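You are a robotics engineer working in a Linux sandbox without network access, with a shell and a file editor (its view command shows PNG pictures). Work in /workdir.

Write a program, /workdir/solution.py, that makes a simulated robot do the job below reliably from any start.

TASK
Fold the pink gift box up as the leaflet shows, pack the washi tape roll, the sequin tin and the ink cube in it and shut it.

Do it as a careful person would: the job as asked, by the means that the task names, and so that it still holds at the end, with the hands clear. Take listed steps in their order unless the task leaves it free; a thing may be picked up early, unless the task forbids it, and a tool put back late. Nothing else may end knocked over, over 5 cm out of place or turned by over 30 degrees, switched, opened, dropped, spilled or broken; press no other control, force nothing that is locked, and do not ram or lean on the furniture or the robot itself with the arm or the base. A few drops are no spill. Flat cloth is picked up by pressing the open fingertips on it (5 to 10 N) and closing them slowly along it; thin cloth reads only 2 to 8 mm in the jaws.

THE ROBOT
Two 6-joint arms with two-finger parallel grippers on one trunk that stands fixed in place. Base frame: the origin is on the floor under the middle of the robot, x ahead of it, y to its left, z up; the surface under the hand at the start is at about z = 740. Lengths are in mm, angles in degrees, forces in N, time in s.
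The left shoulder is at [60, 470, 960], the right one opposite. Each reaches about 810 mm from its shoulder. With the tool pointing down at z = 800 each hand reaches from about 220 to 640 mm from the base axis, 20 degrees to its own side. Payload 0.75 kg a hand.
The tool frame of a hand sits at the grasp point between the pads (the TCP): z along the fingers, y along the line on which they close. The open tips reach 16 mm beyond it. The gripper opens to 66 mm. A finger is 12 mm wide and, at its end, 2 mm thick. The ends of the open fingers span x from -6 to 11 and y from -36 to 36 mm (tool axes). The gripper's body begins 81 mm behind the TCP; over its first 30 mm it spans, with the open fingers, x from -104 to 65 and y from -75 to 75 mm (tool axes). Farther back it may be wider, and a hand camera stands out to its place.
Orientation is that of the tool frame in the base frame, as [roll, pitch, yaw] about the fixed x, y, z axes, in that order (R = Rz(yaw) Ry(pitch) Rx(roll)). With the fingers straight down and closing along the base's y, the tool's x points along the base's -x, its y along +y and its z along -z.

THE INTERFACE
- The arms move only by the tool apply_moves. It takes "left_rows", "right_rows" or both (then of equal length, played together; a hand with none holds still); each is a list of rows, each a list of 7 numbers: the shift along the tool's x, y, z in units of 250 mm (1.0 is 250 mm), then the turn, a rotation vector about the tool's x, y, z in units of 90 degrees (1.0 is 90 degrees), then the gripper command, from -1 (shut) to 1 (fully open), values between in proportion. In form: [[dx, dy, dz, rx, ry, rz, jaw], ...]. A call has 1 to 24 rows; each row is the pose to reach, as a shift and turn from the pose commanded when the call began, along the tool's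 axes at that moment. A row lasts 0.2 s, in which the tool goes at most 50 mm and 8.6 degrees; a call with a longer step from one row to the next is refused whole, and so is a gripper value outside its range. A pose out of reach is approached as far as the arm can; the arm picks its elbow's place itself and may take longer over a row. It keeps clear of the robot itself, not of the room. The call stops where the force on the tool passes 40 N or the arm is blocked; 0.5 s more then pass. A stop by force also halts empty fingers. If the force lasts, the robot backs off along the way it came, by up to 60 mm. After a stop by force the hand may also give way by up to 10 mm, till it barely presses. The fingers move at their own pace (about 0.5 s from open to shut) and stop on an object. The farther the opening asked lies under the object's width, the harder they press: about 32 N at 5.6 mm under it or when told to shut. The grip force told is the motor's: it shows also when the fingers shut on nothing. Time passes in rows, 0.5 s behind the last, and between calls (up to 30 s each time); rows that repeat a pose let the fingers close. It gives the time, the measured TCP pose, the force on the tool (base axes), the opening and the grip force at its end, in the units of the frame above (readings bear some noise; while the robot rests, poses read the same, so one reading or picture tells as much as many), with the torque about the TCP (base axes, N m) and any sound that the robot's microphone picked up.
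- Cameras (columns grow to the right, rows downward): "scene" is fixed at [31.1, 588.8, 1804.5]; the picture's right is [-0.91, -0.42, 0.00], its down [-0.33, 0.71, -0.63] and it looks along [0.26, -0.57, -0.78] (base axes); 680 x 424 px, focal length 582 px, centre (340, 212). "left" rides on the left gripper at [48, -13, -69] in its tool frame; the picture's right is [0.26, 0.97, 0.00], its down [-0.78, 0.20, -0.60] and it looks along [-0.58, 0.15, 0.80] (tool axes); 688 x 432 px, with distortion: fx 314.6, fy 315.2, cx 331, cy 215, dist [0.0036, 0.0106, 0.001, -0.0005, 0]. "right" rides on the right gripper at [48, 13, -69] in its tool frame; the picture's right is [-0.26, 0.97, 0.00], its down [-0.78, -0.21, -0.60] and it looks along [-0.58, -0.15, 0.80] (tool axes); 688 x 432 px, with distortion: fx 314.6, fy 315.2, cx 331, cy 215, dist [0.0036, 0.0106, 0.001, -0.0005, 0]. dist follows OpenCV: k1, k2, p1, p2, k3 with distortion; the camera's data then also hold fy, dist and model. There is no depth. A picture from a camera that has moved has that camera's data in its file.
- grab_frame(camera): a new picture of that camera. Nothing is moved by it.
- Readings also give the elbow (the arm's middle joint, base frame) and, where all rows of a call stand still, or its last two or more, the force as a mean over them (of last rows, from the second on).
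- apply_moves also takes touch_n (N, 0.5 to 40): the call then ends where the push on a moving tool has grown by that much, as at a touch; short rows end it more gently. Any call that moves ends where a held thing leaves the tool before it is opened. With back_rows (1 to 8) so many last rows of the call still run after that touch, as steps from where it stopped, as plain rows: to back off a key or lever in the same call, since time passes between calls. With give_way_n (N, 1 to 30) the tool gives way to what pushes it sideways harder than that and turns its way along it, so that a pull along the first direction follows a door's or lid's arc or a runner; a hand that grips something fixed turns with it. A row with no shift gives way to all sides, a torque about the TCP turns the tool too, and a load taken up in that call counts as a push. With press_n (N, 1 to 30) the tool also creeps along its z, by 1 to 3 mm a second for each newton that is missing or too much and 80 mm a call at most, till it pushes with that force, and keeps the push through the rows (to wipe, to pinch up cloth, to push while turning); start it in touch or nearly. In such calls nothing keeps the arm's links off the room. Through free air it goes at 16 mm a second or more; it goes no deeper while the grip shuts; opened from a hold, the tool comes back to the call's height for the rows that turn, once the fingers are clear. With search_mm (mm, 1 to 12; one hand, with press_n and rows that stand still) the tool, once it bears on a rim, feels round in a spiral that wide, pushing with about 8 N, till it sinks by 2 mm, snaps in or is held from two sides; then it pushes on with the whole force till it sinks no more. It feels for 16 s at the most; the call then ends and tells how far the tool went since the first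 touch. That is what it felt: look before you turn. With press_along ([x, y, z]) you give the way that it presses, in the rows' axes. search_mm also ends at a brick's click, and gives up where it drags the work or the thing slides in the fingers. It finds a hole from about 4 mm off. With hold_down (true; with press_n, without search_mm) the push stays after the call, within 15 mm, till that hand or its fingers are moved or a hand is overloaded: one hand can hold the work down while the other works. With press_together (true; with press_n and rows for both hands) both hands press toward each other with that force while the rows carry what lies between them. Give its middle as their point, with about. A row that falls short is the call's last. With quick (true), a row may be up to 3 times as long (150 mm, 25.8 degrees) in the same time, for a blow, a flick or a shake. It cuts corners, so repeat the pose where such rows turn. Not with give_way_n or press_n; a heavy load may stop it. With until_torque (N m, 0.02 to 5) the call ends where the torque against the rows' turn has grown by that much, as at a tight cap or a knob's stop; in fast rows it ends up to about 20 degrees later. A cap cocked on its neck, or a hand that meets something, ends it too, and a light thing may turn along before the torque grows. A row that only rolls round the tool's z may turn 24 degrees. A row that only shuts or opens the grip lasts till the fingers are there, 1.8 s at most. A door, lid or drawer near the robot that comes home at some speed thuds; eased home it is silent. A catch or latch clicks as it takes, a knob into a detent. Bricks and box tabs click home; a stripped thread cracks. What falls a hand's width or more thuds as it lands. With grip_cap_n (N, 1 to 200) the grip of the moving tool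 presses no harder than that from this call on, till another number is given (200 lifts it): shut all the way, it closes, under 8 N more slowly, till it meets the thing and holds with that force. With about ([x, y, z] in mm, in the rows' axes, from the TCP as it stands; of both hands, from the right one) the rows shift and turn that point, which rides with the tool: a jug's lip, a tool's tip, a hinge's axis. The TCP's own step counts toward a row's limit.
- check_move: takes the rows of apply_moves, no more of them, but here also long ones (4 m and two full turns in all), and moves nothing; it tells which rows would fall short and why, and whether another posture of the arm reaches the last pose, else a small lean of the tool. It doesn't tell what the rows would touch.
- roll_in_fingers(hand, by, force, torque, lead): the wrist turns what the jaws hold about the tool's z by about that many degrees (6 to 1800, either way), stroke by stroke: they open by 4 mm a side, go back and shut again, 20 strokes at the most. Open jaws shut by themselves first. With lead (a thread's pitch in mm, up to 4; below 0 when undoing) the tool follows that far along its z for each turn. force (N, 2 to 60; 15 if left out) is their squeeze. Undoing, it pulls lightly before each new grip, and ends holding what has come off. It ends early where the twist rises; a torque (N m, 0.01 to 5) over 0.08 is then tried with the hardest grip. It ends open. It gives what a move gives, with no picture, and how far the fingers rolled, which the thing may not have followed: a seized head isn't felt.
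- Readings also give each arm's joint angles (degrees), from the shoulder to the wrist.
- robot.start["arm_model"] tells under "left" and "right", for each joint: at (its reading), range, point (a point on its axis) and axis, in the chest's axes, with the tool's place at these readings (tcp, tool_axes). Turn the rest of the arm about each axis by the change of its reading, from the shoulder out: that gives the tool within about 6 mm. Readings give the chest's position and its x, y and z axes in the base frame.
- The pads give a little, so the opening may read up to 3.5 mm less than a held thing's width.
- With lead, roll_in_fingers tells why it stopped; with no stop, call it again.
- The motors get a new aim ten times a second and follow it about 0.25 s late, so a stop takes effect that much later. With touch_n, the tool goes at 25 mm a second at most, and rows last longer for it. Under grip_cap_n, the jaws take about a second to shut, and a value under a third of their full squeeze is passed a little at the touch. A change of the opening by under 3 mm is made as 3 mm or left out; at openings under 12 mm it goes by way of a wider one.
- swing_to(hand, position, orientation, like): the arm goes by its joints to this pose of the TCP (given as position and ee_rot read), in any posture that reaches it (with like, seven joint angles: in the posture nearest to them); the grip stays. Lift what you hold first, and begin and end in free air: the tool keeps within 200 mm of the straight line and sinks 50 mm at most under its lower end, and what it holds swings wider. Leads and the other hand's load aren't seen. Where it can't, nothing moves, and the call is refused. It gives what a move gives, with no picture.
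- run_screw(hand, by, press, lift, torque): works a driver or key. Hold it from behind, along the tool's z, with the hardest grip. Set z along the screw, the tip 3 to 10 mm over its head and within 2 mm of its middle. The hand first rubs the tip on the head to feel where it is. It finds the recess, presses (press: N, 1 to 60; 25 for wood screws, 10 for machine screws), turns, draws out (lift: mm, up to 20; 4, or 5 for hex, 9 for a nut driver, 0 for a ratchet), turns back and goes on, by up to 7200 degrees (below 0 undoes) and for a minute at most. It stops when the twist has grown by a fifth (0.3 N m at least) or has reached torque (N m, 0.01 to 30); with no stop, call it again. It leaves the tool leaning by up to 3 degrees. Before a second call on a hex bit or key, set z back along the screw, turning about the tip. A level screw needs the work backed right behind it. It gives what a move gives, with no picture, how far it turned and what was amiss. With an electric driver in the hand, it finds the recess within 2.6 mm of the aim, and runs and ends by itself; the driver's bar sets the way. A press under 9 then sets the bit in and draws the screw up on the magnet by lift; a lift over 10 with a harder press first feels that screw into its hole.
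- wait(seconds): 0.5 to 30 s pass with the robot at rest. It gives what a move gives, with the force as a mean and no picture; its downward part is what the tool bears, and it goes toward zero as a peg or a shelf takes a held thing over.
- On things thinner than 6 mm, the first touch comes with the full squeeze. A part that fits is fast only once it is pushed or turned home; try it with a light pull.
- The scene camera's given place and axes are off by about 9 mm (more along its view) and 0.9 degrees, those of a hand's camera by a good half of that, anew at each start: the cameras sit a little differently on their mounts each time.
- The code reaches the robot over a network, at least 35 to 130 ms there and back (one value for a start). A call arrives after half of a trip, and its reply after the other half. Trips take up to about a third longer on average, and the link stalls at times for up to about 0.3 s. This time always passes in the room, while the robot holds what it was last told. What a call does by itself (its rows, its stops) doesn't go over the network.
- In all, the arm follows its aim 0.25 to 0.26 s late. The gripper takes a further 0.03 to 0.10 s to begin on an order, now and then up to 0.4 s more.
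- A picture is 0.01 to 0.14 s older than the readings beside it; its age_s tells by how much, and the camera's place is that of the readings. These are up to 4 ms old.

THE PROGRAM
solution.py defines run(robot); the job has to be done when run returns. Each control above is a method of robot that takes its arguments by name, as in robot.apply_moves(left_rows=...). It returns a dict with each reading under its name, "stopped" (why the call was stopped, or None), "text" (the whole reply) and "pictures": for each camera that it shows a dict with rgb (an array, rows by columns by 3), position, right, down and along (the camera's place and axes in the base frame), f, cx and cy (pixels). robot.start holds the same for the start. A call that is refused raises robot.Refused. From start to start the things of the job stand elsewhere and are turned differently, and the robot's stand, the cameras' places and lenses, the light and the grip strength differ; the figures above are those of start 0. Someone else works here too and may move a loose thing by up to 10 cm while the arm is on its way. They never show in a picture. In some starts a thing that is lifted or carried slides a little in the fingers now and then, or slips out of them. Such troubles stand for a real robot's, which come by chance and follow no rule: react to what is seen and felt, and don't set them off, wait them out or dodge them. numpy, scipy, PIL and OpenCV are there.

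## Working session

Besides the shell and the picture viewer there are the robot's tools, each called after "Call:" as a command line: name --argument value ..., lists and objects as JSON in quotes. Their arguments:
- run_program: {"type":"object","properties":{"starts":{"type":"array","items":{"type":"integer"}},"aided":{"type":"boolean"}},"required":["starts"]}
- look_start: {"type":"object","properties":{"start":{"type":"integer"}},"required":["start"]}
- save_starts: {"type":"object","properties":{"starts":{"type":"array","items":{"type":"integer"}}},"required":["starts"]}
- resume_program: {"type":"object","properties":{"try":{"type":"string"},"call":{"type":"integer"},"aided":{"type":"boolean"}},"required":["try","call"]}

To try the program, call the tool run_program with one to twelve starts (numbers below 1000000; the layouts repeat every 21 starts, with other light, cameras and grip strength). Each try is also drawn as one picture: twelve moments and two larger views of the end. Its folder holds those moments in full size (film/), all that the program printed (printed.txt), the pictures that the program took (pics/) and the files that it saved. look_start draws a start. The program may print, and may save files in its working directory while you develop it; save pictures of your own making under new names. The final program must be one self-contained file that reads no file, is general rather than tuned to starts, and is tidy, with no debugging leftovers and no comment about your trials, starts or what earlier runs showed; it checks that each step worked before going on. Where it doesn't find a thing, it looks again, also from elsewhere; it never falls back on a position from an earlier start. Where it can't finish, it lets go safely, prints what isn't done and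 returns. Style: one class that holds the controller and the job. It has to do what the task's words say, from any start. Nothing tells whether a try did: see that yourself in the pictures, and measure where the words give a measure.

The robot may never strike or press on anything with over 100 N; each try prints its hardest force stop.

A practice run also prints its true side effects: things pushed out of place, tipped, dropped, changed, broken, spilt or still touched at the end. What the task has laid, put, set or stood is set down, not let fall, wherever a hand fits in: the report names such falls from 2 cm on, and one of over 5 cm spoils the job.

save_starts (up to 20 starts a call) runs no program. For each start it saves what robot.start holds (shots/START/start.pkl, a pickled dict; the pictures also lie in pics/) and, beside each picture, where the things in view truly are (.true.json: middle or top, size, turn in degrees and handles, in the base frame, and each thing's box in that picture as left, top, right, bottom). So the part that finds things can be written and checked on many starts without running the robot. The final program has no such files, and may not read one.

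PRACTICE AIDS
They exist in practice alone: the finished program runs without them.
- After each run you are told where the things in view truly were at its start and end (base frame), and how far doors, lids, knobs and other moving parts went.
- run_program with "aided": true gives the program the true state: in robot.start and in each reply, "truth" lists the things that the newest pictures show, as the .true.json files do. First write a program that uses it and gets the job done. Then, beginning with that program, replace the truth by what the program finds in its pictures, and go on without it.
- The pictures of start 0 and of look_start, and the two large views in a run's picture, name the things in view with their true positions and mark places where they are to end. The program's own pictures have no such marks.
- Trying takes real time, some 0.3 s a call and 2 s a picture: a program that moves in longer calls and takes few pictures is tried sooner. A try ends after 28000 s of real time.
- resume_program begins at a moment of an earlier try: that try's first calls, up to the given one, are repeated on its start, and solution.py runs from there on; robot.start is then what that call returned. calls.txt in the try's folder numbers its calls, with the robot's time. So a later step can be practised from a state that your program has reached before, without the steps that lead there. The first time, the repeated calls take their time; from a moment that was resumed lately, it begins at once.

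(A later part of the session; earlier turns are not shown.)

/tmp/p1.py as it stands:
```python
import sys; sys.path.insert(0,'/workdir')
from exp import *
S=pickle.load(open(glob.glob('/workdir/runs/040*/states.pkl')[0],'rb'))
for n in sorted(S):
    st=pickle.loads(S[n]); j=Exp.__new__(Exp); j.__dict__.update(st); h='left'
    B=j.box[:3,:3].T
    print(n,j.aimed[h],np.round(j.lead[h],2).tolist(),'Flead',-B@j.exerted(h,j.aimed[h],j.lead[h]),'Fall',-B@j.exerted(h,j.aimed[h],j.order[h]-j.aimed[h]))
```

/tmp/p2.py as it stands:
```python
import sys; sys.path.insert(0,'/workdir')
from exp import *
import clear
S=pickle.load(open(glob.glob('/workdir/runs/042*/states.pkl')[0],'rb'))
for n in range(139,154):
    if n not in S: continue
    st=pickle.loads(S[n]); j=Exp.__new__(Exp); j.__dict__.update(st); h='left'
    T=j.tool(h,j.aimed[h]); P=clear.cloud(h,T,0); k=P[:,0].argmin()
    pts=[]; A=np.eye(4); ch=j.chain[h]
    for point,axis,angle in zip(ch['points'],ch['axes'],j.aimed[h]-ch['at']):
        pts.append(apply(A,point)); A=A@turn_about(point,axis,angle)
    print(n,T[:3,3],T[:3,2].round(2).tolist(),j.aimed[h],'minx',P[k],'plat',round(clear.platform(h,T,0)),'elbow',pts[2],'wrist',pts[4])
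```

```bash
cd /workdir && ls && cat build.sh
```

```text
V.pkl
__pycache__
an1.pkl
an1.py
an10.py
an11.py
an12.py
an13.py
an14.py
an15.py
an2.py
an3.py
an4.py
an5.py
an6.py
an7.py
an8.py
an9.py
build.sh
cl1.py
clear.py
core.py
cs.py
dev.py
dev2.py
dist.py
dry.py
dry2.py
e022.py
exp.py
f1.py
f2.py
f3.py
f4.py
f5.py
feas.py
geo.py
it.py
it2.py
job.py
job_075.py
job_table_order.py
kin.py
lg.py
main.py
main_081.py
main_087.py
off.py
old_solution_075.py
p1.py
p1_081.py
p1_087.py
p2.py
p2_081.py
p2_087.py
pf.py
pics
probe.py
reach.py
rect.py
runs
s_ears.py
sheet.py
shots
sm.py
solution.py
st_cal.pkl
start0
t1.py
t2.py
t3.py
t4.py
tab.py
tab2.py
ti.py
ti2.py
ti3.py
ti4.py
tm.py
tmpl.py
top.py
tr.sh
v
vis.py
vt.py
vt2.py
vt3.py
wrapper.py
x_pinch.py
#!/bin/bash
cd /workdir && cat p1.py p2.py > main.py && python -c "import main" && awk 'length>120{print FILENAME": "FNR": "length}' main.py
```

```bash
cd /workdir && sed -n 1,400p p2.py
```

```text
# ---------------------------------------------------------------- the job

TABLE_MIDDLE = (410, 40, 0)  # where to look when the box is not in view
# Between which x the box stands for work on its walls, and where (x, y, yaw) for the later steps.
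FOR_NEAR, FOR_FAR, FOR_BOTH, FOR_ANY = (412, 442), (384, 414), (400, 428), (388, 438)
FOR_WINGS, FOR_FLAP, FOR_PACKING = (420, 30, -24), (410, 10, 0), (395, 25, -12)
RANGES = dict(side=(0, 110), ear=(-60, 120), front=(0, 100), rim=(0, 100), inner=(0, 100),
              back=(0, 95), lid=(-10, 100), wing=(-10, 120), flap=(-10, 120))
SIDES, WINGS = ("near side", "far side"), ("near wing", "far wing")
EARS = ("near front ear", "near back ear", "far front ear", "far back ear")
FRONT, LID = ("front", "rim", "inner"), ("back", "lid")
WALLED = dict.fromkeys(SIDES + FRONT + EARS[::2], 90.0)  # the creases that the locked front wall fixes


class Failed(Exception):
    """A step of the job that could not be done."""


class GiftBoxJob:
    """Drives the two soft arms, keeps track of the box and does the job step by step."""

    def __init__(self, robot):
        self.robot = robot
        self.chain = {hand: arm_chain(robot.start, hand) for hand in HANDS}
        self.offset = {hand: np.zeros(6) for hand in HANDS}
        self.mount = dict(MOUNT)
        self.jaw = {hand: robot.start[hand + "_opening"] for hand in HANDS}
        self.stiction = {hand: STICTION.copy() for hand in HANDS}
        self.lead = {hand: np.zeros(6) for hand in HANDS}
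        self.load = {hand: np.zeros(6) for hand in HANDS}
        self.q, self.aimed, self.order = {}, {}, {}
        self.box, self.angles = None, dict(FLAT)
        self.handle = None  # the left tool in the box frame, while it holds the front wall
        self.carrying = self.locked = False
        self.eased = set()  # creases that have had their first bend
        self.packed = {}  # the things in the box, and where they stand in it
        self.tries, self.clicks = Counter(), 0
        self.read(robot.start)
        for hand in HANDS:
            self.anchor(hand)

    # ------------------------------------------------------------ the arms

    def read(self, reply):
        self.reply = reply
        self.clicks += reply.get("text", "").count("click")
        for hand in HANDS:
            R = Rotation.from_euler("xyz", reply[hand + "_ee_rot"], degrees=True).as_matrix()
            told = np.array(reply[hand + "_joint angles"])[JOINTS]
            q, miss = inverse(self.chain[hand], pose(reply[hand + "_position"], R), told)
            self.q[hand] = q if miss < 1 and np.abs(q - told).max() < 1 else told

    def wait(self, seconds):
        self.read(self.robot.wait(seconds=seconds))

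    def opening(self, hand):
        return self.reply[hand + "_opening"]

    def anchor(self, hand):
        """Take the arm to be resting, with the load that is planned for it, where it is read."""
        self.aimed[hand] = self.q[hand].copy()
        self.order[hand] = self.q[hand] + self.lead[hand] + self.strain(hand, self.q[hand], self.load[hand])

    def strain(self, hand, q, load):
        """How far the soft joints give under a force (N) and torque (N mm) at the tool."""
        return np.degrees(load @ forward(self.chain[hand], q)[1] / 1000 / STIFFNESS)

    def exerted(self, hand, q, strain):
        """The force at the tool for which the motors work when the joints give so far."""
        J = forward(self.chain[hand], q)[1] * [[1], [1], [1], [100], [100], [100]]
        return np.linalg.solve(J @ J.T + 100 * np.eye(6), J @ (np.radians(strain) * STIFFNESS * 1000))[:3]

    def tool(self, hand, q=None):
        q = self.q[hand] if q is None else q
        return forward(self.chain[hand], q + self.offset[hand])[0]

    def joints_for(self, hand, goal, near=None):
        near = self.aimed[hand] if near is None else near
        q, miss = inverse(self.chain[hand], goal, near + self.offset[hand])
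        return q - self.offset[hand], miss

    def effort(self, hand, path):
        """How hard a path is to follow from the best posture for its start, and that posture."""
        q, _ = self.joints_for(hand, path[0], np.array([55, 30, 70, 0, 40, 0.0]))
        poses = [blend(a, b, u) for a, b in zip(path, path[1:])
                 for u in np.linspace(0, 1, int(gap(a, b)[1] / 12) + 2)[1:]]
        body = hand_spheres(hand, 0)[12:]
        room = min((room_distance(apply(T, body[:, :3])) - body[:, 3]).min() for T in path)
        best = (np.inf, None)
        for flip in (0, 180, -180):
            for turn in (0, 360, -360):
                start = q * [1, 1, 1, 1, -1 if flip else 1, 1] + [0, 0, 0, flip, 0, turn - flip]
                if np.abs(start).max() > 200 or start[4] < 0:
                    continue
                start, miss = self.joints_for(hand, path[0], start)
                cost, last = 0.3 * np.abs(start - self.aimed[hand]).sum() + abs(start[3]), start
                elbow, wrist = start[2], start[4]
                for goal in poses:
                    if miss > 3:
                        break
                    following, miss = self.joints_for(hand, goal, last)
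                    cost, last = cost + np.abs(following - last).sum(), following
                    elbow, wrist = min(elbow, last[2]), min(wrist, last[4])
                cost += 8 * max(50 - elbow, 0) + 15 * max(15 - wrist, 0) + 60 * max(8 - room, 0)
                if miss <= 3 and cost < best[0]:
                    best = (cost, start)
        return best

    def choose(self, hand, choices, path_for, penalty=lambda choice: 0):
        """The choice whose path the arm follows most easily, and the posture to start in."""
        rated = [self.effort(hand, path_for(choice)) for choice in choices]
        best = np.argmin([cost + penalty(choice) for (cost, _), choice in zip(rated, choices)])
        if rated[best][1] is None:
            raise Failed(f"the {hand} hand cannot reach {path_for(choices[0])[0][:3, 3].round()}")
        return choices[best], rated[best][1]

    def posture(self, hand, *path):
        return self.choose(hand, [path], list)[1]

    def plan(self, hand, path, speed):
        """Rows along a path: joint angles, the lead against friction, the load and the opening."""
        q, lead, load, jaw = self.aimed[hand], self.lead[hand], self.load[hand], self.jaw[hand]
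        steps = []
        for goal, force, opening, firm in (p if isinstance(p, Stop) else Stop(p) for p in path):
            force, opening = np.r_[force, np.zeros(6)][:6], jaw if opening is None else opening
            first, here, u, stride = q, self.tool(hand, q), 0.0, 1.0
            while u < 1:
                v = min(1.0, u + stride)
                following, miss = ((first + (goal - first) * v, 0) if goal.ndim == 1 else
                                   self.joints_for(hand, blend(here, goal, v), q))
                distance, angle = gap(self.tool(hand, q), self.tool(hand, following))
                excess = max(distance / (0.2 * speed), angle / min(6.0, 0.08 * speed),
                             np.abs(following - q).max() / 10, abs(opening - jaw) * (v - u) / 16,
                             np.linalg.norm((force - load)[:3]) * (v - u) / 4)
                if excess > 1 and v - u > 0.004:
                    stride = (v - u) / min(excess * 1.05, 4)
                    continue
                if miss > 8 or max(distance / 40, angle / 7.5) > 1:
                    raise Failed(f"the {hand} hand cannot reach {goal[:3, 3].round()}")
                lead = np.clip(lead + 12 * (following - q), -self.stiction[hand], self.stiction[hand])
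                q, u, now = following, v, load + (force - load) * v
                if firm:
                    push = -self.exerted(hand, q, lead + self.strain(hand, q, now))[2]
                    now[2] += push - np.clip(push, *firm)
                last = steps[-1][2] if steps else self.load[hand]
                for share in np.linspace(0, 1, int(abs(now[2] - last[2]) / 6) + 2)[1:]:
                    steps.append((q, lead, last + (now - last) * share, jaw + (opening - jaw) * v))
                stride *= min(2, 0.95 / max(excess, 0.1))
            load, jaw = force, opening
        for i in range(len(steps) - 2, -1, -1):  # the gripper leaves out changes under 3 mm
            if abs(steps[i][3] - steps[i + 1][3]) < 3.2:
                steps[i] = (*steps[i][:3], steps[i + 1][3])
        return steps

    def rows(self, hand, steps):
        """The rows of one call; the arm is then taken to aim at their end."""
        def ordered(order):
            return forward(self.chain[hand], order)[0]

        base, rows = inv(ordered(self.order[hand])), []
        for q, lead, load, jaw in steps:
            self.aimed[hand], self.lead[hand], self.load[hand], self.jaw[hand] = q, lead, load, jaw
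            last, wanted = self.order[hand], q + lead + self.strain(hand, q, load)
            distance, angle = gap(ordered(last), ordered(wanted))
            self.order[hand] = last + (wanted - last) / max(1, distance / 46, angle / 8)
            step = base @ ordered(self.order[hand])
            rows.append([*step[:3, 3] / 250, *rotvec(step[:3, :3]) / 90,
                         min(jaw / 33 - 1, 1.0) if jaw >= 6 else -1.0])
        return rows

    def move(self, speed=140, jaw=None, free=True, rest=1, options=None, **paths):
        """Take one or both hands along their paths; fails where something stops them."""
        self.jaw.update(jaw or {})
        plans = {hand: self.plan(hand, path, speed) for hand, path in paths.items()}
        count, first, slips, stopped = max(map(len, plans.values())) + rest, 0, 0, None
        while first < count and not stopped:
            rows = {hand + "_rows": self.rows(hand, (plan + plan[-1:] * count)[first:min(count, first + 24)])
                    for hand, plan in plans.items()}
            try:
                self.read(self.robot.apply_moves(**rows, **(options or {})))
                stopped = self.reply["stopped"] or ("out of reach" in self.reply["text"] and "out of reach")
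            except self.robot.Refused as refusal:
                stopped = str(refusal)
            slipped = re.search(r"row (\d+).*left the tool", stopped or "")
            if slipped and not self.carrying and slips < 4:
                first, slips, stopped = first + max(int(slipped[1]) - 2, 0), slips + 1, None
                self.order.update({hand: self.q[hand].copy() for hand in plans})
            else:
                first += 24
        for hand in plans:
            if stopped:
                self.lead[hand], self.load[hand] = np.zeros(6), np.zeros(6)
            if stopped or (free and not self.load[hand].any()):
                self.anchor(hand)
        if stopped:
            raise Failed(stopped)

    def settle(self, hand, goal, within):
        """Bring a hand accurately to a pose, aiming past it where the joints stick."""
        past, last = np.zeros(3), None
        for _ in range(5):
            distance, angle = gap(self.tool(hand), goal)
            if distance < within and angle < 1:
                break
            error = (goal - self.tool(hand))[:3, 3]
            if last is not None:
                stuck = (error * last > 0) & (np.abs(error) > 0.6 * np.abs(last))
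                past = np.where(stuck, np.clip(past + error, -5, 5), 0)
            last, before = error, self.lead[hand]
            self.anchor(hand)
            self.move(speed=60, free=False, **{hand: [Stop(shifted(goal, past), self.load[hand])]})
            if not self.load[hand].any():
                turned = np.abs(self.lead[hand] - before) > 1.4 * self.stiction[hand]
                overshoot = (self.q[hand] - self.aimed[hand]) * np.sign(self.lead[hand]) * turned
                self.stiction[hand] = np.clip(self.stiction[hand] - 0.35 * overshoot, 0.3 * STICTION, 1.5 * STICTION)
                self.lead[hand] = np.clip(self.lead[hand], -self.stiction[hand], self.stiction[hand])
                self.anchor(hand)

    def spheres(self, hand, q, opening):
        """Spheres that fill out a hand and its forearm, as their middles and radii."""
        model, T, chain = hand_spheres(hand, opening), self.tool(hand, q), self.chain[hand]
        elbow = chain["points"][2]
        for i in (1, 0):
            elbow = apply(turn_about(chain["points"][i], chain["axes"][i], q[i] - chain["at"][i]), elbow)
        if self.carrying and hand == "right":
            model = np.vstack([model, (3, 0, 12, 27)])
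        forearm = np.linspace(apply(T, (0, 0, -200)), elbow, 6)[1:]
        return np.vstack([apply(T, model[:, :3]), forearm]), np.r_[model[:, 3], np.full(5, 38)]

    def clearances(self, hand, postures, opening):
        """A hand's least distances, in any of the postures, from the card, the room and the other hand."""
        other = OTHER[hand]
        theirs, sizes = self.spheres(other, self.aimed[other], self.jaw[other])
        points, radii = map(np.concatenate, zip(*(self.spheres(hand, q, opening) for q in postures)))
        card = card_distance(panel_poses(self.angles), apply(inv(self.box), points))
        room = np.minimum(room_distance(points), points[:, 2] - TABLE_Z)
        apart = (np.linalg.norm(points[:, None] - theirs, axis=2) - sizes).min(1)
        return np.array([(distance - radii).min() for distance in (card, room, apart)])

    def route(self, hand, goal, opening):
        """Postures that lead to one, clear of everything: directly, or raised at either end."""
        def raised(q, lift):
            T = self.tool(hand, q)
            inward = unit((self.chain[hand]["points"][1] - T[:3, 3]) * (1, 1, 0))
            return self.joints_for(hand, shifted(T, lift * Z + inward * max(lift - 60, 0)), q)[0]

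        start, best = self.aimed[hand], (-np.inf, None)
        needed = np.minimum(self.clearances(hand, [start, goal], opening) - 3, (22, 15, 25))
        for lifts in ((0, 0), (50, 0), (0, 50), (50, 50), (110, 50), (50, 110), (110, 110), (170, 110), (170, 170)):
            way = [start, raised(start, lifts[0]), raised(goal, lifts[1]), goal]
            postures = [q for a, b in zip(way, way[1:]) for q in np.linspace(a, b, int(np.abs(b - a).max() / 5) + 2)]
            spare = (self.clearances(hand, postures, opening) - needed).min()
            if spare > best[0]:
                best = (spare, [q for q, lift in zip(way[1:3], lifts) if lift] + [goal])
            if spare >= 0:
                break
        return best[1]

    def swing(self, hand, posture, opening, *then):
        """Take a hand through free air to a posture, and on along a path."""
        way = self.route(hand, posture, max(opening, self.opening(hand)))
        self.move(speed=175, options=FULL_GRIP, **{hand: [Stop(q, jaw=opening) for q in way]})
        if then:
            self.move(**{hand: list(then)})

    def approach(self, hand, posture, opening, goal, within=1.5):
        """Swing to a posture, go on to a pose near the work and settle there."""
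        self.swing(hand, posture, opening, goal)
        self.settle(hand, goal, within)

    def shut_on(self, hand, T, rest=4):
        self.move(rest=rest, options=FULL_GRIP, **{hand: [Stop(T, jaw=0)]})

    def withdraw(self, hand, distance=75):
        T = self.tool(hand)
        self.move(**{hand: [T, backed(T, distance)]})

    def park(self, hand):
        s = SIGN[hand]
        self.swing(hand, self.posture(hand, pose((330, s * 290, 980), aim(-s * 40, 15))), 66)

    def back_off(self):
        """After a mishap: ease off, loosen the fingers and draw the hands away from the work."""
        self.handle, self.carrying = None, False
        for hand in reversed(HANDS):
            T, opening = self.tool(hand), min(self.opening(hand) + 14, 66)
            if self.box is None or T[2, 3] > TABLE_Z + 200:
                continue
            for way in ([backed(T, 60), shifted(backed(T, 60), 30 * Z)], [shifted(T, 60 * Z)]):
                try:
                    self.move(speed=80, options=FULL_GRIP, **{hand: [T, Stop(T, jaw=opening)] + way})
                    break
                except Failed:
                    T = self.tool(hand)

    # ------------------------------------------------------------ seeing

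    def look(self, hand):
        view = analyse(self.robot.grab_frame(camera=hand)["pictures"][hand])
        return dict(view, hand=hand, q=self.q[hand], opening=self.opening(hand))

    def camera(self, view):
        if "hand" in view:
            return self.tool(view["hand"], view["q"]) @ self.mount[view["hand"]]
        return pose(view["position"], np.transpose([view["right"], view["down"], view["along"]]))

    def look_at(self, hand, target, heading, lean, distance, roll=0.0):
        """Take a picture of a point, from as near to the wanted place as the arm gets."""
        goal = viewpoint(hand, target, aim(heading, lean, roll), distance)
        shoulder = self.chain[hand]["points"][1]
        for _ in range(20):
            wrist = apply(goal, (0, 0, -200)) - shoulder
            if 300 < np.linalg.norm(wrist) < 570:
                break
            goal = shifted(goal, 10 * unit(wrist * (1, 1, 0)) * np.sign(400 - np.linalg.norm(wrist)))
        self.swing(hand, self.posture(hand, goal), 66)
        return self.look(hand)

    def survey(self):
        """Find the flat blank and calibrate both arms on pictures of it."""
        views = [analyse(picture) for picture in self.robot.start["pictures"].values()]
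        for _ in range(4):
            place, match = find_blank(views, [self.camera(view) for view in views])
            self.box, views = on_table(*place if match > 0.2 else TABLE_MIDDLE), []
            for hand in HANDS:
                s = SIGN[hand]
                self.park(OTHER[hand])
                for heading, lean, distance, roll, y in ((50, 12, 290, 0, -30), (55, 25, 270, 70, -20),
                                                         (55, 25, 270, -70, -20), (80, 35, 220, 0, -20),
                                                         (25, 20, 200, 20, 0)):
                    target = apply(self.box, (0, y - 45 * (s < 0), 0))
                    views.append(self.look_at(hand, target, -s * heading, lean, distance, s * roll))
            if self.calibrate(views):
                return
        raise Failed("the flat box was not found")

    def calibrate(self, views):
        """Fit joint offsets, camera mounts and the blank's place to pictures; true if they all agree."""
        def adopt(x):
            for hand, part in zip(HANDS, x[:24].reshape(2, 12)):
                self.offset[hand], self.mount[hand] = part[:6], nudged(MOUNT[hand], part[6:])
            self.box = on_table(*x[24:])

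        def poses(view):
            return inv(self.camera(view)) @ self.box @ flat

        def errors(x):
            adopt(x)
            return np.concatenate(
                [softened(misses(view, poses(view), f), scale) / 2 for view, f in zip(views, found)]
                + [softened(fingers[hand](self.mount[hand]), 0.5) for hand in HANDS] + [x[:24] / spread])

        flat, fingers, x = stacked(FLAT), {}, np.zeros(27)
        spread = np.tile([0.7, 0.7, 0.7, 2.5, 2.5, 2.5, 5, 5, 5, 0.5, 0.5, 0.5], 2)
        for k, hand in enumerate(HANDS):
            x[12 * k + 6:12 * k + 9], fingers[hand] = fit_mount(hand, [v for v in views if v["hand"] == hand])
        adopt(x)
        x[24:] = find_blank(views, [self.camera(view) for view in views])[0]
        found = [lock_on(view, self.camera(view)) for view in views]
        for scale in (8, 2, 0.7, 0.7):
            x = least_squares(errors, x, max_nfev=8).x
            adopt(x)
            if scale < 1:
                found = [match_edges(view, poses(view), 4) for view in views]
        return all(np.sum(np.abs(misses(view, poses(view), f)) < 2) > 0.5 * f.sought + 10
                   for view, f in zip(views, found))

    def box_view(self, hand, heading, distance=290):
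        """A picture of the box from the hand's own side."""
        s, raised = SIGN[hand], self.angles["back"] + self.angles["lid"]
        if raised < 15:
            target = (0, 25 * s, 10)
        else:
            target = (0, -100, 30) if raised < 60 and hand == "right" else (0, 0, 30)
        if raised >= 60:
            heading, distance = heading + 10, distance + 50
        return self.look_at(hand, apply(self.box, target), place_of(self.box)[2] - s * heading, 18, distance)

    def fit(self, views, creases=(), lost=False):
        """Fit the box to pictures; true if it matches them, and only then is the fit kept."""
        free = {name: RANGES[name.split()[-1]] for name in creases if not (self.locked and name in WALLED)}
        cameras = [self.camera(view) for view in views]
        place, angles, share = fit_box(views, cameras, place_of(self.box), self.angles, free, lost)
        if share > 0.6:
            self.box = on_table(*place)
            self.angles = {name: float(np.clip(angles[name], *RANGES[name.split()[-1]])) for name in CREASES}
            self.angles.update(WALLED if self.locked else {})
            if self.handle is not None:
                self.handle = inv(self.box) @ self.tool("left")
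        return share > 0.6

    def observe(self, creases=()):
        """Find the box's place and its creases anew; the named ones may have gone anywhere."""
        for headings, distance in (((65, 100), 290), ((95, 60), 350), ((50, 110), 320), ((80, 80), 380)):
            hands = ("left", "right") if self.handle is None else ("right", "right")
            hands = sorted(hands, key=lambda hand: self.tool(hand)[2, 3])
            try:
                views = [self.box_view(*view, distance) for view in zip(hands, headings)]
```

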